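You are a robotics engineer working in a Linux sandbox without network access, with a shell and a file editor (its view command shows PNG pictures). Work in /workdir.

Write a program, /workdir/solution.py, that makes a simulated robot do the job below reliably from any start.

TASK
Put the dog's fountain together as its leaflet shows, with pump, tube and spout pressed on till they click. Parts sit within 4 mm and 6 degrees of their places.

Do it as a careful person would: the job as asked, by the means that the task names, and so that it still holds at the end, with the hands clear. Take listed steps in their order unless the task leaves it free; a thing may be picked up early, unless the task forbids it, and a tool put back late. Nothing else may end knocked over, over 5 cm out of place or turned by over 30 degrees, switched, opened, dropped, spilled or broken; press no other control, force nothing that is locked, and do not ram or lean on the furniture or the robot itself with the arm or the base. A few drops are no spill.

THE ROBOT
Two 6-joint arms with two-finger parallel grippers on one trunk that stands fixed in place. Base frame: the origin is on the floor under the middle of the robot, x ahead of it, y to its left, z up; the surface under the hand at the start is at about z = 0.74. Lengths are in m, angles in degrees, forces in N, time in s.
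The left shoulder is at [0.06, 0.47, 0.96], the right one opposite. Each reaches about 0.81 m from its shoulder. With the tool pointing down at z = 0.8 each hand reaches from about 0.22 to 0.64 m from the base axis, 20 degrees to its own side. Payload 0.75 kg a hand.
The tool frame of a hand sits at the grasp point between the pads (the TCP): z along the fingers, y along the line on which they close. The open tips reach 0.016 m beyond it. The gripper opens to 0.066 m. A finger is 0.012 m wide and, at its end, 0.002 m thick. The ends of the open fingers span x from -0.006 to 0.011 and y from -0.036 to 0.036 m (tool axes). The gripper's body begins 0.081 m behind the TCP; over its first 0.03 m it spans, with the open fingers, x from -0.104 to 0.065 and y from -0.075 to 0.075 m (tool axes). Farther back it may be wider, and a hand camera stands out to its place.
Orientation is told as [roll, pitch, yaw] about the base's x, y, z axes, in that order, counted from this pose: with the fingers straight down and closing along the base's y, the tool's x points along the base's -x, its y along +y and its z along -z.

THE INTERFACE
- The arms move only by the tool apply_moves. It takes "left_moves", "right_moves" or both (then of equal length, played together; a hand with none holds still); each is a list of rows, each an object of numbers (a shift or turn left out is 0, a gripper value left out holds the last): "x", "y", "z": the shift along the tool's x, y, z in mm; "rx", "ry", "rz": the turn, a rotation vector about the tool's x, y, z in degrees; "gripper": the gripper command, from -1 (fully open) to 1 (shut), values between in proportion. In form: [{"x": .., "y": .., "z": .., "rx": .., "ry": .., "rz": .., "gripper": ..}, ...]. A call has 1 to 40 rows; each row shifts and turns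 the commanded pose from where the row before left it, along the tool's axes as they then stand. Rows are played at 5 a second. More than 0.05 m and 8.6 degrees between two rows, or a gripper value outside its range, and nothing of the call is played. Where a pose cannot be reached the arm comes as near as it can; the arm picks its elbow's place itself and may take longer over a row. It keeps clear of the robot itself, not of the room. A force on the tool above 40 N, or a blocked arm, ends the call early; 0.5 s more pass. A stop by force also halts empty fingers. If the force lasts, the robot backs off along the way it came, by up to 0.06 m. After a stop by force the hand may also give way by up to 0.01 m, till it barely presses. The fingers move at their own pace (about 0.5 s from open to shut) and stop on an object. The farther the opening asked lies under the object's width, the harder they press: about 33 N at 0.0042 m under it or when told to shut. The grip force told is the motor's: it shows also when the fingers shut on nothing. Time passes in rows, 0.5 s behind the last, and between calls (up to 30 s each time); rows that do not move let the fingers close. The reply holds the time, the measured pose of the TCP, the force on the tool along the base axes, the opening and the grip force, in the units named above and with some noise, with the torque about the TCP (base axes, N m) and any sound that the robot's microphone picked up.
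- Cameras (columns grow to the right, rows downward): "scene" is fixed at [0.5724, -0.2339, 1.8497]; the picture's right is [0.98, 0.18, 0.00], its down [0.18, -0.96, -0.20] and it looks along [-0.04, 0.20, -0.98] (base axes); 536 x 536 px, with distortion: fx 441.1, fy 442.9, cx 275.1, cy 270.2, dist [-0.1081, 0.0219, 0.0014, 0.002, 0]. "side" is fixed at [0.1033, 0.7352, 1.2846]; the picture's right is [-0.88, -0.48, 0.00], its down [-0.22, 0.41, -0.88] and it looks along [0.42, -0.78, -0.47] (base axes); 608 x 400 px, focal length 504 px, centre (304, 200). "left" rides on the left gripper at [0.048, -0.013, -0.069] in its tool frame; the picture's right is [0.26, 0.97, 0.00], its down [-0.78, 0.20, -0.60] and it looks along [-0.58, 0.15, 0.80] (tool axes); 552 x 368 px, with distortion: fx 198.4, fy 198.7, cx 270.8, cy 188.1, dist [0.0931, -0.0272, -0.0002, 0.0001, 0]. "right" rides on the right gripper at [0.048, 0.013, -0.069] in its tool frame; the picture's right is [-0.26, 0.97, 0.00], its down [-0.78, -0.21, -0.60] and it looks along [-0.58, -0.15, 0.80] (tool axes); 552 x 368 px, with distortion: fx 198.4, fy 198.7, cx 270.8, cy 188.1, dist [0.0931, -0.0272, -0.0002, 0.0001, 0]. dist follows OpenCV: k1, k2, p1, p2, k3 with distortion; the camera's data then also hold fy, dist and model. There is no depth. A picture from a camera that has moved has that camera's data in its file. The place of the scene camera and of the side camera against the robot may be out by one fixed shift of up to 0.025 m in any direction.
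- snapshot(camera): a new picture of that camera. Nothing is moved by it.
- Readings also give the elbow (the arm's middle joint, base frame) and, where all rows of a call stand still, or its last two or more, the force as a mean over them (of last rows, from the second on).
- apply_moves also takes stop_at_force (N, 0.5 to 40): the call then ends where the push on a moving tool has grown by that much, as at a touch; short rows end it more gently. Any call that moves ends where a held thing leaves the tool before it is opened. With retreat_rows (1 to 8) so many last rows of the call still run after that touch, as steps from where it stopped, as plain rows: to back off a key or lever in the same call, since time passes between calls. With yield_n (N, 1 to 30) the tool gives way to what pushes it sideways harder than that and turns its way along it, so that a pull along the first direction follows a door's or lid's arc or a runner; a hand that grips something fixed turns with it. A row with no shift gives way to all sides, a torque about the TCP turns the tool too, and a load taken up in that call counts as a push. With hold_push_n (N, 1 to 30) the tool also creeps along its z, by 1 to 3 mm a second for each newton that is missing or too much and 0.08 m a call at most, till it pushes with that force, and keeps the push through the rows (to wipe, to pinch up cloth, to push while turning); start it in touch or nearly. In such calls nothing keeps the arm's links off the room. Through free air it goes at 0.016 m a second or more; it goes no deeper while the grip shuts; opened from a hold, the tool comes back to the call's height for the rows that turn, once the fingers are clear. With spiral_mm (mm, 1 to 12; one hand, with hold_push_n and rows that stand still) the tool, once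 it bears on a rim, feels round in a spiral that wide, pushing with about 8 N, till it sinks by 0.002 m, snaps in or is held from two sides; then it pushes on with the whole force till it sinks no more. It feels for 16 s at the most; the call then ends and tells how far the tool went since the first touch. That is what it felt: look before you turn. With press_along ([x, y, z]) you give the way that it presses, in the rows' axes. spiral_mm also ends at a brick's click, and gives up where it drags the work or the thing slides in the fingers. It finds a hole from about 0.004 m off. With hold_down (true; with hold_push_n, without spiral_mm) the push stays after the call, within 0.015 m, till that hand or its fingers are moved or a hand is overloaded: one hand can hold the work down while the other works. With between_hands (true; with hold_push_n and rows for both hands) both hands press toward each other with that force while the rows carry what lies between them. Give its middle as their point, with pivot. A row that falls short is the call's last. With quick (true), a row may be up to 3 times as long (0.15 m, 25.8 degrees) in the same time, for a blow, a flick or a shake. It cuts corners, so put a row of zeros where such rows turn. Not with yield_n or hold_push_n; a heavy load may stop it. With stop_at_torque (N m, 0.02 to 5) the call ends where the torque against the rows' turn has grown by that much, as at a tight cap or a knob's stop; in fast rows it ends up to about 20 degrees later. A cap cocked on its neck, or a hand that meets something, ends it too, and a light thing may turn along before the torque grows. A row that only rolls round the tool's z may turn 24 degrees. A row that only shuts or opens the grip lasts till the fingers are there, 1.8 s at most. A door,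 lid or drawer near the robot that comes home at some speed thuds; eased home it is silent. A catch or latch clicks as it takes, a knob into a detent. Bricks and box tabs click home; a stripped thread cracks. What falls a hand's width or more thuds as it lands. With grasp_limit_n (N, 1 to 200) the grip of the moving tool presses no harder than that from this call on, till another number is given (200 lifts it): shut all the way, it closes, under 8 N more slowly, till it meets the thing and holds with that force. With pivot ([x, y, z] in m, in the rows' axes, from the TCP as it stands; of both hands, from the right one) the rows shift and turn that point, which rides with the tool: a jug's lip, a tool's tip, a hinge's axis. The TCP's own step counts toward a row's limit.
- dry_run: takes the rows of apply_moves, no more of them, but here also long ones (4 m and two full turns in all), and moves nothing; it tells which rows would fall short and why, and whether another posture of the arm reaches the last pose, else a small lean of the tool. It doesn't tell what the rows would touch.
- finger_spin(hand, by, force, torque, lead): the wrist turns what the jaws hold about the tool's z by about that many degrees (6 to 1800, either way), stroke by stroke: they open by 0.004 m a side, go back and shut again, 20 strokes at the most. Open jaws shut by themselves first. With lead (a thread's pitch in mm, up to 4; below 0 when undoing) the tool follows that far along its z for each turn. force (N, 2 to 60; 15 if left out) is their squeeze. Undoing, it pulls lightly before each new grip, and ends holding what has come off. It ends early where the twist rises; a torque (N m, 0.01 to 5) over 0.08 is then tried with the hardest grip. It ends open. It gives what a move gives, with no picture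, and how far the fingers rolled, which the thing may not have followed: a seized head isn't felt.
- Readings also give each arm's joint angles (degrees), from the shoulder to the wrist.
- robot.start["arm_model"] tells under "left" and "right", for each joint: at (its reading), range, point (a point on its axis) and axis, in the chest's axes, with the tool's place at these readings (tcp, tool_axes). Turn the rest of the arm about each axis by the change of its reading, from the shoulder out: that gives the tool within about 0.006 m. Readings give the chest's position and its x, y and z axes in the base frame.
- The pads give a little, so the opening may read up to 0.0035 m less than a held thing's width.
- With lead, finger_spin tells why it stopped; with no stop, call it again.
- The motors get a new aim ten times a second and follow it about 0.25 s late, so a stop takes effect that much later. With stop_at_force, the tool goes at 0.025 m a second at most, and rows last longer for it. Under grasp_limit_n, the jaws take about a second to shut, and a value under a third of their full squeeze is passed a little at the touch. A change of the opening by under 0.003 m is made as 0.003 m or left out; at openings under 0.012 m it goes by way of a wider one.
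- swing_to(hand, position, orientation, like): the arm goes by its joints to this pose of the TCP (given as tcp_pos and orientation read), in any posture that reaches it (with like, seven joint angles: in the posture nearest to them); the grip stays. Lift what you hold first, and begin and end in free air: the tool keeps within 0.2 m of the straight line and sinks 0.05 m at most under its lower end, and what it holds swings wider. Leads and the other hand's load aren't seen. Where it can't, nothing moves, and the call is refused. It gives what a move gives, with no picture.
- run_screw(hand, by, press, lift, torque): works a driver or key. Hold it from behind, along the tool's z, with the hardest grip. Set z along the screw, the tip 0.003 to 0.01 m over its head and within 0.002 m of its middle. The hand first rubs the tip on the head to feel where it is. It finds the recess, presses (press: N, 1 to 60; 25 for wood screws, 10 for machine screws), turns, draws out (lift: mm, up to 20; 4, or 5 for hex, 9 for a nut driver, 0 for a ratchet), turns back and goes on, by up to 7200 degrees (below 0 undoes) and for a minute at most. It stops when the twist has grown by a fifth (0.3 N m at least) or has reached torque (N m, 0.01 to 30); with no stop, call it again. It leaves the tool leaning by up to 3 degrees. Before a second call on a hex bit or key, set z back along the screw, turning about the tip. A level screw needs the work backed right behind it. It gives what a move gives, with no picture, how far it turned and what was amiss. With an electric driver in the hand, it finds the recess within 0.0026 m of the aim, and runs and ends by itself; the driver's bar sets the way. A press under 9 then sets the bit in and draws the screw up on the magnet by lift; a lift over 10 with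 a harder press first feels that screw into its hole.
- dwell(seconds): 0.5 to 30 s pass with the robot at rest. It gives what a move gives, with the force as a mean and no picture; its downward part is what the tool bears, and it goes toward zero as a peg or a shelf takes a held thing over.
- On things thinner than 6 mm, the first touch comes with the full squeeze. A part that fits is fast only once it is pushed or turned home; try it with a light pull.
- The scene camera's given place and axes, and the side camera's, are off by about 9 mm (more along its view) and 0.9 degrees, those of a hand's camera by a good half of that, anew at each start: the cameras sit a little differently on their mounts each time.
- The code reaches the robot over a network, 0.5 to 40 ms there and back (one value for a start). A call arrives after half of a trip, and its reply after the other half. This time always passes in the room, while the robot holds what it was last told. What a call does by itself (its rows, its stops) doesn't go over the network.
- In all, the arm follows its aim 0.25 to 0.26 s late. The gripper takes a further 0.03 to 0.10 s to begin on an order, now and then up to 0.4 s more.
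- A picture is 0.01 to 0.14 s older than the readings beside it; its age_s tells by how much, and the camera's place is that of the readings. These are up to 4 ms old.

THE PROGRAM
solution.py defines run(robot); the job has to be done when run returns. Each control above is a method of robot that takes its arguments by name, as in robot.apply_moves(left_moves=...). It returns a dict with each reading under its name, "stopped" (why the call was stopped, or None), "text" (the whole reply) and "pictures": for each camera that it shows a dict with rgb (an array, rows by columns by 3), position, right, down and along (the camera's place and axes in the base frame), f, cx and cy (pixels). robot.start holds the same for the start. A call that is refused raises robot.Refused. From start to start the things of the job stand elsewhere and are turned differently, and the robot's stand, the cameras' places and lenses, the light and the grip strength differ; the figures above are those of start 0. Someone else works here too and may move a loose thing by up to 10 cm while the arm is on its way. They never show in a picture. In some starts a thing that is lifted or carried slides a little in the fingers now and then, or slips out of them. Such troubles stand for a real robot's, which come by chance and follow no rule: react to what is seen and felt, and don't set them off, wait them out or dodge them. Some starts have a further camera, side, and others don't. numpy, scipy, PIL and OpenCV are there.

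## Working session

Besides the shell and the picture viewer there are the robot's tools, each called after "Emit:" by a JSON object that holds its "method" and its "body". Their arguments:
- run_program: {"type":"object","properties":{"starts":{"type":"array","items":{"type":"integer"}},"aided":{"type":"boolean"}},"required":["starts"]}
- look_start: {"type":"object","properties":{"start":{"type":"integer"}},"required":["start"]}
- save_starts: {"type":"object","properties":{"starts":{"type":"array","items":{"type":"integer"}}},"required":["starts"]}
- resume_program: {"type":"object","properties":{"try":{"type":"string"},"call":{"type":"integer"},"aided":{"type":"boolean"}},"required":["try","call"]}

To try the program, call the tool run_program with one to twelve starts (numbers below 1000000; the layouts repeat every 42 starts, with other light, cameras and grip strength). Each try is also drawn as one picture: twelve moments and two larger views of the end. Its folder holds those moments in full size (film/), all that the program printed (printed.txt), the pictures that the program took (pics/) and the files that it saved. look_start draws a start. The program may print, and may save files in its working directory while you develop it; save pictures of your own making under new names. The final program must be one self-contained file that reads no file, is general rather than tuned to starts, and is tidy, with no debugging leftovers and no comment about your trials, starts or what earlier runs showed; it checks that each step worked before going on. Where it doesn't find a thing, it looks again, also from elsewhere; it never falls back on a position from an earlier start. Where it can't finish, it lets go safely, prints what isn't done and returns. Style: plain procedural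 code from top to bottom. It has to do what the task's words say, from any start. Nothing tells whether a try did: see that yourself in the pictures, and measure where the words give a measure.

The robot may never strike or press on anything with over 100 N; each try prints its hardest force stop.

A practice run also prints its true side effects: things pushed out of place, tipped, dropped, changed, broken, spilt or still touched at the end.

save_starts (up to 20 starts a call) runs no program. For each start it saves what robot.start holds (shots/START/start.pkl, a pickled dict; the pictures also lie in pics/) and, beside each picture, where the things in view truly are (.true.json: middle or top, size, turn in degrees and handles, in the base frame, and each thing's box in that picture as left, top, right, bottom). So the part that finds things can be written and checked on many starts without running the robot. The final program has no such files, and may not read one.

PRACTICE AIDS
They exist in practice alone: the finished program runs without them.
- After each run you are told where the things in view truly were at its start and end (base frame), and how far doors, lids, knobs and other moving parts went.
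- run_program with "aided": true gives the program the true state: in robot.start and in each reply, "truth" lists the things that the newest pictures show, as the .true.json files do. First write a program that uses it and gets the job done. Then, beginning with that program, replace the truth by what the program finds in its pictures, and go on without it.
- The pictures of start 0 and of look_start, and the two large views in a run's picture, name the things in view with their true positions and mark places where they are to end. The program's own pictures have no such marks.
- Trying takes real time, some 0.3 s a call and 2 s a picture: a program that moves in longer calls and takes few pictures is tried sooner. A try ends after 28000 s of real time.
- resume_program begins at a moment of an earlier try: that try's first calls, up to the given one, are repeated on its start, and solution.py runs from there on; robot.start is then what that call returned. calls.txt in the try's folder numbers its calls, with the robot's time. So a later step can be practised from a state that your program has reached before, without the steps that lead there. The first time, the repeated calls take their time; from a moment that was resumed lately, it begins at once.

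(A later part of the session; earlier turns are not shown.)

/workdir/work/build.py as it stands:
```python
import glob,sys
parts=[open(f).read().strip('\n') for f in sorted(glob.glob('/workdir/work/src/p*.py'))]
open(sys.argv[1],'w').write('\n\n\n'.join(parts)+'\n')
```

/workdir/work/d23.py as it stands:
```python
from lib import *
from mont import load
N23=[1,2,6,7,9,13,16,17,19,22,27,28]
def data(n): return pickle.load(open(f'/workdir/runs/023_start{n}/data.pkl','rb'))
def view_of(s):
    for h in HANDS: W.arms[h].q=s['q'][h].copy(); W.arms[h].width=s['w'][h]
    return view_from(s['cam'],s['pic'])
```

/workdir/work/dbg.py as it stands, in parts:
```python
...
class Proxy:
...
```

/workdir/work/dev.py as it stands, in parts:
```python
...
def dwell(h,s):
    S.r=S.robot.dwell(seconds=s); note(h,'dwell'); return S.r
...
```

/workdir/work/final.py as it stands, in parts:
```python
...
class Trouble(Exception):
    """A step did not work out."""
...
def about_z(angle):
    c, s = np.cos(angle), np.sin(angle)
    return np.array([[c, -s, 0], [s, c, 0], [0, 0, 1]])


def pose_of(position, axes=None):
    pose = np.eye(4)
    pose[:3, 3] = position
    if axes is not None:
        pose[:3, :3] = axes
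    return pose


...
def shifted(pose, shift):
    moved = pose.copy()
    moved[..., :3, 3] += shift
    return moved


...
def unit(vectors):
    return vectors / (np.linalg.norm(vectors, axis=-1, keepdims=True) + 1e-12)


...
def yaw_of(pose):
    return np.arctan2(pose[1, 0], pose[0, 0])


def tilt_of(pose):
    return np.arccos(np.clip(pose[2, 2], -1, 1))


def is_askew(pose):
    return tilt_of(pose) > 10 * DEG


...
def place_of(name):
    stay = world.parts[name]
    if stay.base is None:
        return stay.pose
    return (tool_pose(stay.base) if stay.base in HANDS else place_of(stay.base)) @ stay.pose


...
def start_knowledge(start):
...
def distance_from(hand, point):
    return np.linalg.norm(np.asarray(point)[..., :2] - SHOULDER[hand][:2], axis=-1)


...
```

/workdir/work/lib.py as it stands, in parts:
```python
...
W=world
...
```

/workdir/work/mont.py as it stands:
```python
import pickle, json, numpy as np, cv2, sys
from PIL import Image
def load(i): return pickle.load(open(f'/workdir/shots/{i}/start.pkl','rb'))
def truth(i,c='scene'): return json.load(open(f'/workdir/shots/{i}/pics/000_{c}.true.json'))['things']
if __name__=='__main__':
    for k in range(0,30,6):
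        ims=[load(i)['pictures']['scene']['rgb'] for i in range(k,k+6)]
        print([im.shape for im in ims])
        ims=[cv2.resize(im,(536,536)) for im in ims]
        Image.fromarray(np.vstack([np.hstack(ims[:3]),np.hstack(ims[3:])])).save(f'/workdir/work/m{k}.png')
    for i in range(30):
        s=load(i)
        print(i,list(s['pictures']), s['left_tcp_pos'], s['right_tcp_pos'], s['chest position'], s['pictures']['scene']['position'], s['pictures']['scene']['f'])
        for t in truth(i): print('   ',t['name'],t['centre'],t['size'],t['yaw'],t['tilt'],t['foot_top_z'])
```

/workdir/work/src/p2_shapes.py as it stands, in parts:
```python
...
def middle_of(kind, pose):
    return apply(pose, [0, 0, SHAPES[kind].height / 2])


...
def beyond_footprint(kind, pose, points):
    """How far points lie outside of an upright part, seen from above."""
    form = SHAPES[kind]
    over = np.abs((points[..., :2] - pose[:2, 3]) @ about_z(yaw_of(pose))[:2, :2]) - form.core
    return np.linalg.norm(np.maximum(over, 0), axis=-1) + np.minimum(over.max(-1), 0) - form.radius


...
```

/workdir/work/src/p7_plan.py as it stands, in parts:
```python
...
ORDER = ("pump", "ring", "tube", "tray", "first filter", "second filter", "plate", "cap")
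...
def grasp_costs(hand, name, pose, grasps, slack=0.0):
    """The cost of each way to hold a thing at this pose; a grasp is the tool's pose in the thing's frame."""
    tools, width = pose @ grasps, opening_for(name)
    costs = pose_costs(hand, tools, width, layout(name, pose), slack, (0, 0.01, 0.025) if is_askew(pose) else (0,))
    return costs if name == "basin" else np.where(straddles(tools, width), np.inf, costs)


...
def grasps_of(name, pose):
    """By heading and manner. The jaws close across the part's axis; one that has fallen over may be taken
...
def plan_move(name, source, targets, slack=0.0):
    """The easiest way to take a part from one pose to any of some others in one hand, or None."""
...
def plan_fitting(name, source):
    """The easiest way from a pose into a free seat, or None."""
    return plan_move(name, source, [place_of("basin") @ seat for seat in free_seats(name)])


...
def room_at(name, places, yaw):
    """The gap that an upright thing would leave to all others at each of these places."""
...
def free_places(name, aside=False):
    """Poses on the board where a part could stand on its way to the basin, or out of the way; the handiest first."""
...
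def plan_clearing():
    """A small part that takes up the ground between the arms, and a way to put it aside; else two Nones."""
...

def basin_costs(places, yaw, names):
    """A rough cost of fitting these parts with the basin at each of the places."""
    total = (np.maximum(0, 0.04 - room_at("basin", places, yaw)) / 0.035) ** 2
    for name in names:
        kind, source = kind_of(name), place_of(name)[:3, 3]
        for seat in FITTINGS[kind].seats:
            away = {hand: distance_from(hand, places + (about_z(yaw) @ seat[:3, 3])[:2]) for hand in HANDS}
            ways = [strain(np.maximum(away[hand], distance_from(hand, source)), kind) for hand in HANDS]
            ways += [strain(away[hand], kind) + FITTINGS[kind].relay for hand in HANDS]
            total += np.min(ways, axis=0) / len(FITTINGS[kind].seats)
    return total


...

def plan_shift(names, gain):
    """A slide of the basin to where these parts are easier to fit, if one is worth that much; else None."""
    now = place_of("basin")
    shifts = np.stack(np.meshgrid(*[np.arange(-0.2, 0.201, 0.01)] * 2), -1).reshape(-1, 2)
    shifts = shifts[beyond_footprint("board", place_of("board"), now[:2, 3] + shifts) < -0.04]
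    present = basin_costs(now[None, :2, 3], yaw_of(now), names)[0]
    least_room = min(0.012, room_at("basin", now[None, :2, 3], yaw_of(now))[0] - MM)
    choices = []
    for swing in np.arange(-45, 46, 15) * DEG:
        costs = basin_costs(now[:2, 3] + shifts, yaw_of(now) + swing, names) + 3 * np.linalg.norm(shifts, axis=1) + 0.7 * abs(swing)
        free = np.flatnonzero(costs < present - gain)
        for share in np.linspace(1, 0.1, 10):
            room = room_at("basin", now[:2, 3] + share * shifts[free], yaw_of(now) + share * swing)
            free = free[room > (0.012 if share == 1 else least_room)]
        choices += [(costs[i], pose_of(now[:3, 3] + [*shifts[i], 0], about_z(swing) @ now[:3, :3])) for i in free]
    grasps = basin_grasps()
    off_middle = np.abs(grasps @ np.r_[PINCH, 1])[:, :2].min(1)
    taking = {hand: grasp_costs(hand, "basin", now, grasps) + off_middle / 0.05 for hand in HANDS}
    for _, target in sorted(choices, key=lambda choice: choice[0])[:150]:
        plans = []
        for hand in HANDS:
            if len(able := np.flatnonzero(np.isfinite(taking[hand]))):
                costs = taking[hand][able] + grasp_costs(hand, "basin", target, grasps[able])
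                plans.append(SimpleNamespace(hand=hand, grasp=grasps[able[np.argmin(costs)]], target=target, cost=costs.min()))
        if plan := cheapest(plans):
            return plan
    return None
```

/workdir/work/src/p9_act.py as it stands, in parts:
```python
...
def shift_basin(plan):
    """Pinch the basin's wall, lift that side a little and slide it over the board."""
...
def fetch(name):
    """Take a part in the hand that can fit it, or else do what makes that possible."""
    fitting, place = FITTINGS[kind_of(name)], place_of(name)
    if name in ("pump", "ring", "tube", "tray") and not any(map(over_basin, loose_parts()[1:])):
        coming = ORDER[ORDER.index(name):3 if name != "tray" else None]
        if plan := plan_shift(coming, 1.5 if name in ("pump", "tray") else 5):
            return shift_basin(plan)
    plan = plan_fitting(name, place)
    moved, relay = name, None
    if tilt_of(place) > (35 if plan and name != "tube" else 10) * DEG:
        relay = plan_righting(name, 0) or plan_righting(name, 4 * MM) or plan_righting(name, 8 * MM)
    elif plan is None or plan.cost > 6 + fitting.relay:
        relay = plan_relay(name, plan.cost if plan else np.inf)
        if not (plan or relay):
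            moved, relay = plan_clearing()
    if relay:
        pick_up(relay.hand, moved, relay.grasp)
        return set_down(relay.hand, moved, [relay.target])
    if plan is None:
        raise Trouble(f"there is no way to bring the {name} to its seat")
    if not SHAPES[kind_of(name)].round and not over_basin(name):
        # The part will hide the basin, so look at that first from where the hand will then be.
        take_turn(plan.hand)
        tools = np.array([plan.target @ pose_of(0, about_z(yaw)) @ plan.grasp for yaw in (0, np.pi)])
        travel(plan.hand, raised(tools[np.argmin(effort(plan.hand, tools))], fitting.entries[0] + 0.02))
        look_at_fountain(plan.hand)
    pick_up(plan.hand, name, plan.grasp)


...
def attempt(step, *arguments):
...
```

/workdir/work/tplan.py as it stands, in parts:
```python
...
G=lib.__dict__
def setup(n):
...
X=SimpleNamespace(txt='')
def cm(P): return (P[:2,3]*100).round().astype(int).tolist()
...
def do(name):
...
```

```bash
cd /workdir/work; export OMP_NUM_THREADS=1 OPENBLAS_NUM_THREADS=1; (python3 tplan.py "range(0,21)" > o1.txt 2>&1 &  python3 tplan.py "range(21,42)" > o2.txt 2>&1; wait); cat o1.txt o2.txt
```

```text
0 B[56, -6] >r[50, -11]r0 pu:r15/1 ri:r5/3 tu:r5/0 >r[44, -2]r45 tr:l15/3 fi:l5/3 se:l30/8 pl:r10/5 ca:r15/1 16s
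1 B[55, 2] >l[44, 0]r30 pu:l10/1 ri:r15/3 tu:r15/1 tr:l10/3 fi:l5/4 se:l15/6 pl:r15/6 ca:r15/1 12s
2 B[64, -20] >r[59, -22]r0 pu:r5/0 ri:r10/3 tu:r10/0 REL:trl25[44, -4]t0 tr:r5/2 fi:r30/7 REL:sel10[43, -1]t0 se:r5/4 pl:r5/4 ca:r10/0 18s
3 B[47, 9] pu:l5/0 REL:rir-0[39, -7]t0 ri:l20/5 tu:l5/0 >l[33, 10]r0 tr:l-0/1 fi:l-0/2 se:l-0/2 pl:r20/6 ca:l15/1 15s
4 B[56, -1] >r[48, -5]r15 REL:pul5[36, 6]t0 pu:r15/1 ri:r10/3 tu:r10/0 tr:l30/5 fi:l15/4 se:r30/8 pl:r10/5 ca:r15/1 17s
5 B[53, 6] >l[36, 3]r0 pu:l-0/0 ri:r10/3 tu:r10/0 tr:l-0/1 fi:l-0/2 se:l-0/3 pl:r5/5 ca:r10/0 9s
6 B[60, -22] pu:r10/0 ri:r10/3 tu:r10/0 tr:r35/6 fi:r10/4 se:r25/6 pl:r10/5 ca:r10/1 7s
7 B[51, -18] pu:r25/3 ri:r-0/3 tu:r-0/0 REL:sel-0[47, 23]t0 >r[43, 2]r45 tr:l5/2 fi:l-0/2 se:l20/5 pl:r15/6 ca:r20/1 13s
8 B[55, -1] >l[52, 9]r15 pu:l10/1 ri:l10/4 tu:l25/2 >l[37, 3]r0 tr:l-0/1 fi:l-0/2 se:l5/3 pl:r5/5 ca:r10/0 11s
9 B[59, -7] >r[53, -11]r30 pu:r10/0 ri:r10/4 tu:r10/0 >r[42, -2]r15 tr:l15/3 fi:l10/4 se:l15/6 pl:r5/4 ca:r10/0 11s
10 B[52, -1] >l[47, 6]r15 pu:l10/0 ri:l5/3 tu:l25/2 >l[36, 3]r0 tr:l-0/1 fi:l-0/2 se:l5/3 pl:r5/4 ca:r10/0 13s
11 B[50, 2] >l[49, 8]r0 pu:l10/0 ri:l10/3 tu:l10/0 >l[33, 7]r0 tr:l-0/1 fi:l-0/2 se:l-0/2 pl:r10/5 ca:r15/1 13s
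12 B[59, -4] >r[52, 8]r45 pu:l10/1 ri:l15/3 tu:l25/2 >l[41, 1]r15 tr:l5/2 fi:l-0/2 se:l15/4 pl:r10/5 ca:r15/1 13s
13 B[60, 5] >l[52, 10]r30 pu:l10/0 REL:rir10[33, 2]t0 ri:l10/3 tu:l20/1 >l[43, 1]r30 tr:l10/2 fi:l-0/2 se:l20/6 pl:r15/6 ca:r15/1 16s
14 B[52, -11] pu:r5/0 ri:r10/3 tu:r10/0 >r[37, -4]r15 tr:l10/3 fi:l5/3 se:r5/5 pl:r-0/3 ca:r-5/0 11s
15 B[55, 11] pu:l10/1 ri:l15/4 tu:l15/1 >l[40, 5]r45 tr:l-0/1 fi:l-0/2 se:l10/4 pl:r15/6 ca:r15/1 12s
16 B[54, 0] >l[46, 4]r0 pu:l10/0 ri:l5/3 tu:l10/1 >l[32, 7]r0 tr:l-0/1 fi:l-0/2 se:l-0/2 pl:r10/5 ca:r15/1 13s
17 B[56, -8] >r[52, -11]r0 pu:r5/0 ri:r10/3 tu:r10/0 >r[32, -3]r0 tr:l-0/1 fi:l-0/2 se:l15/4 pl:r-0/3 ca:r-5/0 11s
18 B[53, -2] >r[44, 1]r15 pu:l10/0 ri:r15/4 tu:r15/1 tr:l10/2 fi:l-0/2 se:l20/6 pl:r15/6 ca:r15/1 10s
19 B[53, -6] >r[48, -6]r0 REL:pul15[39, 9]t0 REL:pur30[33, -22]t0 pu:r10/0 ri:r10/3 tu:r10/0 >r[47, 2]r15 tr:l15/3 fi:l5/3 se:l20/7 pl:r20/7 ca:l15/1 16s
20 B[58, 8] >l[56, 17]r15 pu:l10/1 ri:l10/3 tu:l20/1 >l[41, 4]r0 tr:l-0/1 fi:l-0/2 se:l10/4 pl:r15/6 ca:r15/1 11s
21 B[59, -8] >r[52, -12]r0 pu:r20/2 ri:r5/3 tu:r10/0 >r[39, 2]r15 tr:l-0/1 fi:l15/4 se:l15/4 pl:r10/5 ca:r10/0 13s
22 B[58, -20] pu:r10/0 ri:r10/3 tu:r10/0 >r[38, -3]r15 tr:l15/3 fi:l5/3 se:l15/5 pl:r-0/3 ca:r-0/0 10s
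23 B[61, 4] >l[49, 6]r0 pu:l10/0 ri:l10/3 tu:l15/1 >l[35, 8]r0 tr:l-0/1 fi:l-0/2 se:l-0/2 pl:r15/6 ca:r20/2 11s
24 B[53, 0] >r[49, -6]r0 REL:pul-0[35, 4]t0 pu:r10/0 ri:r10/3 tu:r10/0 >r[43, 2]r45 tr:l10/3 fi:l-0/2 se:l20/5 pl:r15/6 ca:r15/1 17s
25 B[60, -8] >r[54, -14]r0 pu:r30/6 ri:r5/3 tu:r10/0 >r[39, 4]r45 tr:l-0/1 fi:l-0/2 se:l20/5 pl:r15/6 ca:r15/1 10s
26 B[55, -5] >r[51, -8]r15 pu:r30/6 ri:r20/5 tu:r10/0 >r[48, 0]r0 >r[37, 0]r15 tr:l-0/1 fi:l-0/2 se:l10/4 pl:r-0/4 ca:r5/0 12s
27 B[59, -10] >r[41, 0]r45 pu:l10/0 ri:r10/3 tu:r10/0 tr:l25/4 fi:l-0/2 se:l20/5 pl:r5/4 ca:r10/0 9s
28 B[56, -2] >r[51, -9]r0 pu:r20/2 ri:r10/3 tu:r10/1 >r[45, 1]r45 tr:l10/3 fi:l15/5 se:l15/5 pl:r15/6 ca:r20/1 11s
29 B[52, -6] >r[50, -8]r0 pu:r20/1 ri:r10/3 tu:r10/0 >r[42, 1]r30 tr:l5/2 fi:l5/3 se:l5/4 pl:r10/5 ca:r15/1 11s
30 B[60, 17] >l[55, 16]r0 pu:l5/0 ri:l5/3 tu:l10/0 tr:l5/1 fi:l-0/2 se:l15/5 REL:plr25[43, -6]t0 pl:l20/7 ca:l10/0 13s
31 B[54, -6] >r[50, -10]r0 pu:r25/4 ri:r5/3 tu:r10/0 >r[35, 1]r0 tr:l-0/1 fi:l-0/2 se:l5/3 pl:r-0/4 ca:r-5/1 13s
32 B[63, -12] >r[55, -16]r0 pu:r15/1 ri:r10/3 tu:r10/0 >r[46, -2]r30 tr:l20/4 fi:l20/6 se:r30/9 pl:r10/6 ca:r10/2 15s
33 B[55, 3] >l[52, 6]r0 pu:l10/2 ri:FAIL tu:l30/2 >l[40, 3]r0 tr:l-0/1 fi:l-0/2 se:l10/3 pl:r15/6 ca:r15/1 15s
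34 B[58, -18] pu:r15/4 ri:r10/3 tu:r10/1 >r[38, 2]r15 tr:l5/2 fi:l-0/2 se:l10/4 pl:r10/5 ca:r10/0 10s
35 B[58, -11] >r[54, -14]r0 REL:pul30[33, -1]t0 pu:r5/0 ri:r10/3 tu:r10/0 >r[45, -2]r30 tr:l20/3 fi:l15/5 se:l30/9 pl:r10/5 ca:r15/1 19s
36 B[55, -6] >r[49, -8]r0 REL:pul-0[33, 1]t0 pu:r5/0 ri:r5/3 tu:r10/0 >r[42, 0]r15 tr:l10/2 fi:l5/3 se:r15/5 pl:r10/5 ca:r15/1 16s
37 B[52, 1] >l[48, -6]r0 pu:r25/3 ri:r10/3 tu:r10/0 >r[40, 3]r45 tr:l-0/1 fi:l-0/3 se:l10/4 pl:r10/5 ca:r15/1 12s
38 B[48, -6] pu:r25/4 ri:r10/3 tu:r10/0 >r[39, 4]r45 tr:l10/2 fi:l-0/2 se:l10/4 pl:r15/5 ca:r15/1 10s
39 B[53, -2] >r[45, 2]r30 pu:l10/0 ri:l10/3 tu:r20/1 tr:l10/3 fi:l5/3 se:l15/5 pl:r20/7 ca:l20/1 11s
40 B[46, -4] pu:r20/2 ri:r10/3 tu:r10/0 >r[36, 0]r30 tr:l-0/1 fi:l-0/2 se:l5/3 pl:r-0/3 ca:r5/0 12s
41 B[55, 2] >l[46, 5]r15 pu:l5/0 ri:l5/3 tu:l15/1 >l[39, 2]r15 tr:l-0/1 fi:l-0/2 se:l15/4 pl:r10/5 ca:r15/1 12s
```

```bash
cd /workdir/work; export OMP_NUM_THREADS=1 OPENBLAS_NUM_THREADS=1; cat > t33.py <<'E'
from tplan import *
for front in (0.0,0.18,0.19):
    G['TRUNK_FRONT']=front; G['TRUNK_TOP']=.85 if front==.19 else .84
    setup(33); X.txt=f'{front}'
    if not front: print({n:cm(place_of(n)) for n in W.parts},yaw_of(place_of('basin'))/DEG)
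    for name in ORDER[:3]: do(name)
    print(X.txt,flush=True)
E
python3 t33.py; cat ../runs/*start243/printed.txt ../runs/*start201/printed.txt; grep -E "shift_basin|set_down|pick_up .* lean" ../runs/060_start201/log.txt | head
```

```text
{'board': [52, -2], 'basin': [55, 3], 'ring': [54, -17], 'tray': [57, 28], 'first filter': [40, 31], 'second filter': [39, 20], 'plate': [56, -36], 'pump': [41, 8], 'tube': [41, -10], 'cap': [35, -26], 'peg': [41, -10]} -93.0
0.0 >l[52, 6]r0 pu:l10/2 ri:FAIL tu:l30/2
0.18 >l[52, 6]r0 pu:l10/2 ri:FAIL tu:l30/2
0.19 >l[52, 6]r0 pu:l10/2 ri:FAIL tu:l30/2
The fountain is put together.
The fountain is put together.
  40   shift_basin left [553.6  32.9] -> [523.6  62.9] r0
  69   shift_basin missed by [5.4 0.8]
  73   pick_up left pump lean 20 at [407.3  75.1 750.1]
 119   pick_up right ring lean 5 at [ 539.2 -172.5  750.2]
 136   set_down right ring [394. -40. 750.]
 153   pick_up left ring lean 15 at [393.6 -39.  750. ]
 206   pick_up left tube lean 30 at [409.2 -99.5 750. ]
 256   shift_basin left [525.6  67.5] -> [385.6  37.5] r0
 281   shift_basin missed by [39.3  3.8]
 291   pick_up left tray lean -0 at [576.2 280.1 749.4]
```

```bash
cd /workdir/work; export OMP_NUM_THREADS=1 OPENBLAS_NUM_THREADS=1; cat > t33.py <<'E'
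from tplan import *
setup(33); X.txt=''
do('pump'); print(X.txt, cm(place_of('basin')))
n='ring'
print('fit',plan_fitting(n,place_of(n)))
for spot in free_places(n):
    a=plan_move(n,place_of(n),[spot]); b=plan_fitting(n,spot)
    print(cm(spot),'room',room_at(n,spot[None,:2,3],0)*1000,a and (a.hand,round(a.cost,1)),b and (b.hand,round(b.cost,1)))
print('clearing',plan_clearing())
for g in (5,1.5,0,-2): p=plan_shift(ORDER[1:3],g); print('shift',g,p and (p.hand,cm(p.target)))
for h in HANDS: print(h,distance_from(h,place_of('basin')[:3,3]),distance_from(h,place_of(n)[:3,3]), grasp_costs(h,n,place_of(n),grasps_of(n,place_of(n))).min(), grasp_costs(h,n,place_of('basin')@FITTINGS[n].seats[0],grasps_of(n,place_of(n))).min())
E
python3 t33.py
```

```text
 >l[52, 6]r0 pu:l10/2 [52, 6]
fit None
[46, -9] room [15.4] ('right', np.float64(2.9)) None
[54, -17] room [86.4] ('right', np.float64(2.9)) None
[51, -20] room [65.9] ('right', np.float64(2.9)) None
[51, -14] room [65.8] ('right', np.float64(2.9)) None
[47, -17] room [59.4] ('right', np.float64(2.9)) None
[46, -22] room [65.5] ('right', np.float64(2.9)) None
clearing (None, None)
shift 5 None
shift 1.5 ('left', [40, 3])
shift 0 ('left', [40, 3])
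shift -2 ('left', [40, 3])
left 0.614955282927141 0.7998081019844697 inf 2.404198931490288
right 0.7047056122949499 0.5624348851200466 1.4383318018614426 inf
```

```bash
cd /workdir/work; python3 - <<'E'
def sub(f,a,b):
    s=open('src/'+f).read(); assert s.count(a)==1,(f,a,s.count(a)); open('src/'+f,'w').write(s.replace(a,b))
sub('p7_plan.py','''def basin_costs(places, yaw, names):
    """A rough cost of fitting these parts with the basin at each of the places."""''','''def basin_costs(places, yaw, names, relays):
    """A rough cost of fitting these parts with the basin at each of the places, with or without setting them down on the way."""''')
sub('p7_plan.py','''FITTINGS[kind].relay for hand in HANDS]''','''FITTINGS[kind].relay for hand in HANDS if relays]''')
sub('p7_plan.py','def plan_shift(names, gain):','def plan_shift(names, gain, relays=True):')
sub('p7_plan.py','yaw_of(now), names)[0]','yaw_of(now), names, relays)[0]')
sub('p7_plan.py','''        costs = basin_costs(now[:2, 3] + shifts, yaw_of(now) + swing, names) + 3 * np.linalg.norm(shifts, axis=1) + 0.7 * abs(swing)
''','''        costs = basin_costs(now[:2, 3] + shifts, yaw_of(now) + swing, names, relays)
        costs += 3 * np.linalg.norm(shifts, axis=1) + 0.7 * abs(swing)
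''')
sub('p9_act.py','''    if plan is None:
        raise Trouble(f"there is no way''','''    if plan is None:
        if shift := plan_shift([name], 0.5, relays=False):
            return shift_basin(shift)
        raise Trouble(f"there is no way''')
E
cat > tmc.py <<'E'
# offline: the planner under random arm errors, imperfect slides and moved parts
import tplan
from tplan import *
def trial(seed):
    rng=np.random.default_rng(seed); n=seed%42; setup(n)
    for a in W.arms.values(): a.error[:9]=rng.normal(size=9)*np.r_[np.array([1,.5,.5,2,2,2])*DEG,np.array([5,5,2])*MM]
    def shift(p):
        tplan.shift(p); was=W.parts['basin'].pose
        q=shifted(was,np.r_[rng.normal(0,.004,2),0])@pose_of(0,about_z(rng.normal(0,1.5)*DEG))
        if room_at('basin',q[None,:2,3],yaw_of(q))[0]>.002: W.parts['basin'].pose=q
    G['shift_basin']=shift
    X.txt=f'{seed} L{n}'; when=rng.integers(0,12)
    for i,name in enumerate(ORDER):
        if i==when and name!='tube':
            P=place_of(name)
            for _ in range(50):
                d=rng.uniform(.03,.1)*unit(rng.normal(size=2)); Q=shifted(P,np.r_[d,0])
                if room_at(name,Q[None,:2,3],yaw_of(Q))[0]>.008 and beyond_footprint('board',place_of('board'),Q[:3,3])<-.012 and min(distance_from(h,Q[:3,3]) for h in HANDS)<.64:
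                    W.parts[name].pose=Q; X.txt+=f' MOVED{cm(Q)}'; break
        do(name)
    print(X.txt,flush=True)
if __name__=='__main__':
    for seed in eval(sys.argv[1]): trial(seed)
E
export OMP_NUM_THREADS=1 OPENBLAS_NUM_THREADS=1; python3 tplan.py "[33]"; (python3 tmc.py "range(0,105)" > o1.txt 2>&1 &  python3 tmc.py "range(105,210)" > o2.txt 2>&1; wait); cat o1.txt o2.txt | wc -l;  grep -h -E "FAIL|Error" o1.txt o2.txt
```

```text
33 B[55, 3] >l[52, 6]r0 pu:l10/2 >l[40, 3]r0 ri:r15/3 tu:r15/1 tr:l-0/1 fi:l-0/2 se:l10/3 pl:r15/6 ca:r15/1 14s
Still running in the background as job /tmp/bash_jobs.1000/ac56ad446d66 (pid 15986).
```

```bash
cd /workdir/work; ls /tmp/bash_jobs.1000/ac56ad446d66; pgrep -af tmc.py; cat o1.txt o2.txt | wc -l;  grep -h -E "FAIL|Error" o1.txt o2.txt; head -3 ../solution.py
```

```text
pid
rc
stderr
stdout
waiter
210
import sys; sys.path.insert(0,'/workdir/work')
from dbg import run
```

```bash
cd /workdir/work; cat o1.txt o2.txt | awk '{print gsub(/REL|>/,"&"), $0}' | sort -rn | head -5 | cut -c1-260; cat > hook.py <<'E'
# practice only: go on from a moment of an earlier practice and right the cap
def b2():
    for k in range(6):
        if not attempt(G['survey']): return
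        out('>> cap tilt',round(tilt_of(place_of('cap'))/DEG),mm(middle_of('cap',place_of('cap'))),tr('cap'))
        if not is_askew(place_of('cap')): break
        attempt(G['fetch'],'cap'); attempt(G['regroup'])
def custom(robot):
    W.robot=R=Proxy(robot)
    st=dict(robot.dwell(seconds=.5)); st['pictures']={h:robot.snapshot(camera=h)['pictures'][h] for h in HANDS}
    start_knowledge(st); G['get_bearings'](); b2()
E
sed -n 95,101p ../runs/072_start89/calls.txt
```

```text
4 35 L35 >r[54, -14]r0 REL:pul30[38, -4]t0 pu:r5/0 ri:r10/3 tu:r10/0 >r[46, -2]r30 >r[33, -3]r30 tr:l5/1 MOVED[43, 32] fi:l-0/2 se:l10/4 pl:r-0/3 ca:r-0/0
4 194 L26 >r[51, -8]r15 REL:pul10[36, -4]t0 pu:r15/1 ri:r20/5 tu:r15/1 >r[47, 0]r0 >r[37, 0]r15 tr:l-0/1 fi:l-0/2 se:l10/4 MOVED[50, -26] pl:r-0/4 ca:r5/0
4 187 L19 >r[48, -6]r0 REL:pul15[39, 9]t0 REL:pur30[43, -20]t0 pu:r5/0 ri:r5/3 tu:r10/0 >r[47, 5]r0 tr:l10/2 fi:l-0/2 se:l20/5 pl:r25/9 MOVED[32, 7] ca:l15/1
4 170 L2 >r[59, -22]r0 pu:r10/0 ri:r10/3 tu:r10/0 REL:trl25[44, -4]t0 tr:r10/2 REL:fil30[43, -6]t0 fi:r5/4 REL:sel10[43, -1]t0 se:r15/4 pl:r5/5 ca:r10/0
4 161 L35 >r[54, -14]r0 REL:pul30[33, -1]t0 pu:r5/0 ri:r5/3 tu:r10/0 MOVED[61, 34] >r[46, -1]r15 >r[33, -4]r0 tr:l5/2 fi:l5/3 se:l10/4 pl:r-0/3 ca:r-0/0
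95 161.5 s apply_moves
96 165.0 s dwell
97 166.1 s apply_moves
98 173.5 s apply_moves
99 174.5 s dwell
100 174.5 s snapshot
101 178.7 s apply_moves
```

Emit:
{"method": "resume_program", "body": {"try": "072_start89", "call": 100, "aided": true}}

```text
start 89: the program ran to its end; ended at 427 s after 127 calls; force stops 0; side effects: none; picture: runs/075_start89/film.png
truly, at the start (base frame, m): fountain basin middle [0.533, 0.062, 0.787], turned 10.0 degrees; foam ring middle [0.365, -0.211, 0.761], turned 69.0 degrees; filter tray middle [0.549, 0.272, 0.762], turned -155.0 degrees; carbon filter middle [0.348, 0.305, 0.757], turned -112.0 degrees; carbon filter middle [0.34, 0.163, 0.757], turned -122.0 degrees; drinking plate middle [0.547, -0.248, 0.762], turned 177.0 degrees; water pump middle [0.329, 0.401, 0.77], turned -76.0 degrees; riser tube middle [0.331, -0.092, 0.788], turned -89.0 degrees; spout cap middle [0.521, -0.105, 0.763], turned 155.0 degrees; beige work board middle [0.43, -0.005, 0.749], turned -89.0 degrees
truly, at the end (base frame, m): fountain basin middle [0.533, 0.062, 0.787], turned 10.0 degrees; foam ring middle [0.365, -0.211, 0.761], turned 69.0 degrees; filter tray middle [0.549, 0.272, 0.762], turned -155.0 degrees; carbon filter middle [0.348, 0.305, 0.757], turned -112.0 degrees; carbon filter middle [0.34, 0.163, 0.757], turned -122.0 degrees; drinking plate middle [0.547, -0.248, 0.762], turned 177.0 degrees; water pump middle [0.329, 0.401, 0.77], turned -76.0 degrees; riser tube middle [0.331, -0.092, 0.788], turned -89.0 degrees; spout cap middle [0.334, 0.06, 0.763], turned -169.0 degrees; folded blue shorts middle [0.412, 0.745, 0.764], turned -89.0 degrees; folded grey shorts middle [0.404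, 0.742, 0.748], turned -91.0 degrees
```

```bash
cd /workdir/work; ls; cat hook.py; tail -40 ../runs/075_start89/log.txt | cut -c1-220
```

```text
__pycache__
a.png
b.png
brief.py
build.py
cal_007_start10.pkl
cal_007_start11.pkl
calfit.py
cases.py
d23.py
dbg.py
dev.py
drops.txt
e.py
ed.py
exp.py
final.py
fit.py
full_exp.py
geo.py
held.py
hook.py
hook_body.py
hook_capdown.py
hook_capdrop.py
hook_captip.py
hook_drop.py
hook_ring.py
hook_ring2.py
hook_short.py
ims0.pkl
lib.py
list.txt
m0.png
m12.png
m18.png
m24.png
m284a.png
m284b.png
m284c.png
m6.png
mont.py
o1.txt
o2.txt
plate.pkl
plot.py
poses1.pkl
r231.png
r242.png
rec.py
relerr.py
rep.py
resume.txt
rows.pkl
scat.py
sheet.py
show.py
slip0.pkl
slip1.pkl
solution_056.py
solution_063.py
src
src_030
src_032
src_038
src_040
src_044
src_046
src_047
src_049
src_055
src_056
src_060
src_068
stats.py
stub.py
t.py
t2.py
t3.py
t33.py
t38.py
tbar.py
tbar2.py
tbody.py
tbody2.py
tbody3.py
tboot.py
tcap.py
tcap2.py
tcap3.py
tcap4.py
tf2.py
tf3.py
tfall.py
tfind.py
tlost.py
tmc.py
tnoise.py
tnudge.py
tplan.py
tpress.py
tscene.py
tslip.py
tw2.py
twedge.py
# practice only: go on from a moment of an earlier practice and right the cap
def b2():
    for k in range(6):
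        if not attempt(G['survey']): return
        out('>> cap tilt',round(tilt_of(place_of('cap'))/DEG),mm(middle_of('cap',place_of('cap'))),tr('cap'))
        if not is_askew(place_of('cap')): break
        attempt(G['fetch'],'cap'); attempt(G['regroup'])
def custom(robot):
    W.robot=R=Proxy(robot)
    st=dict(robot.dwell(seconds=.5)); st['pictures']={h:robot.snapshot(camera=h)['pictures'][h] for h in HANDS}
    start_knowledge(st); G['get_bearings'](); b2()
   6 look #1 l ok  tray:0.83/243/3[ 0.2 -0.  -0.4] ba T[549. 272. 762.] t0
   9 look #2 l ok  tray:0.86/293/1[ 0.1  0.1 -0.3] fi pu T[549. 272. 762.] t0
  12 look #3 l ok  tray:0.90/366/4[ 0.  -0.   0.1] ba pl se ca T[549. 272. 762.] t0
  15 look #4 l ok  ba pl ca ri
  20 look #5 r ok  plat:0.91/169/2[-0.  0. -0.] T[ 547. -248.  762.] t0
  23 look #6 r ok  plat:0.82/176/2[-0.1  0.3 -0.5] ba ri tr se fi pu T[ 547. -248.  762.] t0
  26 look #7 r ok  plat:0.91/202/1[-0.4  0.1  0.3] T[ 547. -248.  762.] t0
  29 look #8 r ok  ba pl tr ca
  35 look #10 l MISSING  ba tr se pl cap:0.47/24/0[-0.3 -0.9 -0.9] ri tu T[295.  16. 763.] t180
  38 look #11 l MISSING  ba tr pl cap:0.52/27/3[-2.3 -0.9 -0.9] se fi T[295.  16. 763.] t180
  38 find cap scene NONE
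  38 sweep cap
  41   find cap left 0.79 [301.4  11.8 776.7] t179 T[295.  16. 763.] t180
  44 look #13 l ok  ba tr cap:0.73/76/2[-0.8 -0.1  1.9] se ri fi tu pu T[295.  16. 763.] t180
  47 >> cap tilt 179 [301.   11.6 763.3]  T[295.  16. 763.] t180
  47 pick_up left cap lean -130 at [300.8  11.8 776.7]
  52   look #15 l ok  cap:0.72/61/3[-1.  -0.7 -0.9] pl ri tu T[295.  16. 763.] t180
  55   look #16 l ok  cap:0.76/73/5[-1.4 -1.2 -0.6] pl ri tu T[295.  16. 763.] t180
  67   look #17 l ok  cap:0.63/52/1[0.3 0.2 0.1] ri tu | in[ 4.  -1.5 12.1] t177.2 T[295.  15. 874.] t180
  67 pick_up w=40.1
  67 set_down left cap [320.7  19.6 770.9]
  71   look #18 l ok  cap:0.63/53/1[-0.4 -0.1 -0.8] | in[ 3.6 -1.4 12. ] t90.8 T[308.  14. 799.] t93
  75   sink [-1.2  0.6 -0.2] F[-1.9  3.2  8.9]
  80   look #19 l ok  cap:0.65/65/4[-0.3  0.  -2.2] se tu T[303.  14. 771.] t94
  80 regroup [51.0, 66.0]
  86 >> cap tilt 93 [309.    9.6 770.5]  T[303.  14. 771.] t94
  86 pick_up left cap lean 70 at [315.3  21.3 771.1]
  91   look #21 l ok  cap:0.59/43/3[ 0.2 -0.5 -1.4] tu T[303.  14. 771.] t94
  93   settle True [-0.1  0.4 -3. ] yaw -0.3 ang 0.6
  95   look #22 l ok  cap:0.65/43/2[ 0.  -0.5 -1.3] T[303.  14. 771.] t94
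  95   settle True [-0.   0.7 -2.5] yaw -0.0 ang 0.4
 105   look #23 l ok  cap:0.76/36/0[-0.1 -0.2  0.3] ba pl tu | in[ 1.5 -0.6 20.2] t91.2 T[302.  13. 881.] t93
 105 pick_up w=40.0
 105 set_down left cap [343.   54.3 753.3]
 109   look #24 l ok  cap:0.77/38/1[-0.6 -0.5  0.2] se fi pu | in[ 1.5 -0.6 20.1] t15.8 T[341.  62. 796.] t19
 113   sink [-0.5  0.8  0.1] F[-3.1  3.1  8.5]
 118   look #25 l ok  cap:0.82/27/2[ 0.1  0.1 -0.2] ba se tr fi pu T[334.  60. 763.] t0
 118 regroup [60.0, 66.0]
 124 >> cap tilt 0 [342.1  54.7 762.4]  T[334.  60. 763.] t0
 124 end t=427 real=328 cpu=91
```

```bash
cd /workdir/work; mv hook.py hook_resume.py; cp final.py solution_068.py; rm -rf src_075; cp -r src src_075; python3 build.py final.py; cp final.py ../solution.py; python3 -m py_compile ../solution.py && echo ok; wc ../solution.py; awk 'length>120' ../solution.py | wc -l; grep -n -i -E "debug|trial|start [0-9]|truth|pickle|open\(|imwrite|earlier run|run 0" ../solution.py | head; python3 -m pyflakes ../solution.py 2>&1 | head; diff solution_068.py final.py
```

```text
ok
  2175  14121 108415 ../solution.py
60
python3.13: No module named pyflakes
475c475
<     "cap": shape(BLUE, lathe("8.3 0, 12.6 0 o, 12.6 10.3 o, 20.6 10.3 o, 20.9 20 o, 19.3 21.8 o, 12 25.3 o, 4 26.6 o, "
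---
>     "cap": shape(BLUE, lathe("8.3 0 h, 12.6 0 s, 12.6 10.3 s, 20.6 10.3 o, 20.9 20 o, 19.3 21.8 o, 12 25.3 o, 4 26.6 o, "
709,710c709,710
<     """Draw a pose onto the edges in the picture. Returns it with the share and the number of the samples
<     that match, their extent in pixels, and the information that the edges hold about it."""
---
>     """Draw a pose onto the edges in the picture. Returns it with the share and the number of the samples that match,
>     that share at the dark edges, their extent in pixels, and the information that the edges hold about it."""
725a726
>                            dark_share=np.average(np.r_[hits, 0], weights=np.r_[edges[:, 3, 0], 0.1]),
946c947
< PROPPED = {"tube": (55,), "pump": (), "cap": (), "ring": (20, 50), "filter": (15, 50)}
---
> PROPPED = {"tube": (55,), "pump": (), "cap": (25, 70), "ring": (20, 50), "filter": (15, 50)}
986a988,993
> def looks_right(view, kind, fit):
>     """Whether a fit has the part's colour. End on, the cap's outline is alike at many tilts, so its hole has to match too."""
>     end_on = kind == "cap" and view.camera in HANDS and abs(unit(fit.pose[:3, 3]) @ fit.pose[:3, 2]) > 0.45
>     return right_colour(view, kind, fit.pose) and (not end_on or fit.dark_share > 0.4)
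> 
> 
991c998
<         return fit.share > 0.55 and right_colour(view, kind, fit.pose)
---
>         return fit.share > 0.55 and looks_right(view, kind, fit)
993c1000
<     return fit.share > least and fit.extent > 75 and right_colour(view, kind, fit.pose)
---
>     return fit.share > least and fit.extent > 75 and looks_right(view, kind, fit)
1021c1028
<     fits = [fit for fit in fits if fit and fit.extent > least and right_colour(view, kind, fit.pose)]
---
>     fits = [fit for fit in fits if fit and fit.extent > least and looks_right(view, kind, fit)]
1296a1304
> TRUNK_FRONT, TRUNK_TOP = 0.19, 0.85                  # of the beam that carries the arms, with a margin
1321c1329
<     """The least gap between the hand at each of these poses and the things in their places."""
---
>     """The least gap from the hand at each of these poses to the table, the trunk and the things in their places."""
1323c1331
<     gaps = points[..., 2] - (BOARD_TOP - 0.01)
---
>     gaps = np.minimum(points[..., 2] - (BOARD_TOP - 0.01), np.maximum(points[..., 0] - TRUNK_FRONT, points[..., 2] - TRUNK_TOP))
1526,1527c1534,1535
< def basin_costs(places, yaw, names):
<     """A rough cost of fitting these parts with the basin at each of the places."""
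---
> def basin_costs(places, yaw, names, relays):
>     """A rough cost of fitting these parts with the basin at each of the places, with or without setting them down on the way."""
1534c1542
<             ways += [strain(away[hand], kind) + FITTINGS[kind].relay for hand in HANDS]
---
>             ways += [strain(away[hand], kind) + FITTINGS[kind].relay for hand in HANDS if relays]
1548c1556
< def plan_shift(names, gain):
---
> def plan_shift(names, gain, relays=True):
1553c1561
<     present = basin_costs(now[None, :2, 3], yaw_of(now), names)[0]
---
>     present = basin_costs(now[None, :2, 3], yaw_of(now), names, relays)[0]
1557c1565,1566
<         costs = basin_costs(now[:2, 3] + shifts, yaw_of(now) + swing, names) + 3 * np.linalg.norm(shifts, axis=1) + 0.7 * abs(swing)
---
>         costs = basin_costs(now[:2, 3] + shifts, yaw_of(now) + swing, names, relays)
>         costs += 3 * np.linalg.norm(shifts, axis=1) + 0.7 * abs(swing)
1809,1812c1818,1819
< def fumble(name, tool, reason, imagined=False):
<     """Give up a grasp with the tool at this pose, and shun it from now on. If nothing was there,
<     or after a second failure at one place, the part is searched for afresh."""
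<     world.shunned.append(tool)
---
> def fumble(name, reason, imagined=False):
>     """Give up a grasp. If nothing was there, or after a second failure at one place, the part is searched for afresh."""
1824c1831
<     """Bring the open jaws down round a thing, looking on the way."""
---
>     """Bring the open jaws down round a thing, looking on the way. The grasp stays shunned unless it comes to hold."""
1827a1835
>     world.shunned.append(planned)
1836c1844
<             fumble(name, planned, f"the {name} is not where it was")
---
>             fumble(name, f"the {name} is not where it was")
1842c1850
<         fumble(name, goal, f"the fingers do not get down round the {name}")
---
>         fumble(name, f"the fingers do not get down round the {name}")
1865c1873,1874
<         fumble(name, tool_pose(hand), f"the fingers did not get hold of the {name}", empty and is_askew(place_of(name)))
---
>         fumble(name, f"the fingers did not get hold of the {name}", empty and is_askew(place_of(name)))
>     world.shunned.pop()
1923a1933
>     world.shunned.pop()
2089a2100,2101
>         if shift := plan_shift([name], 0.5, relays=False):
>             return shift_basin(shift)
```

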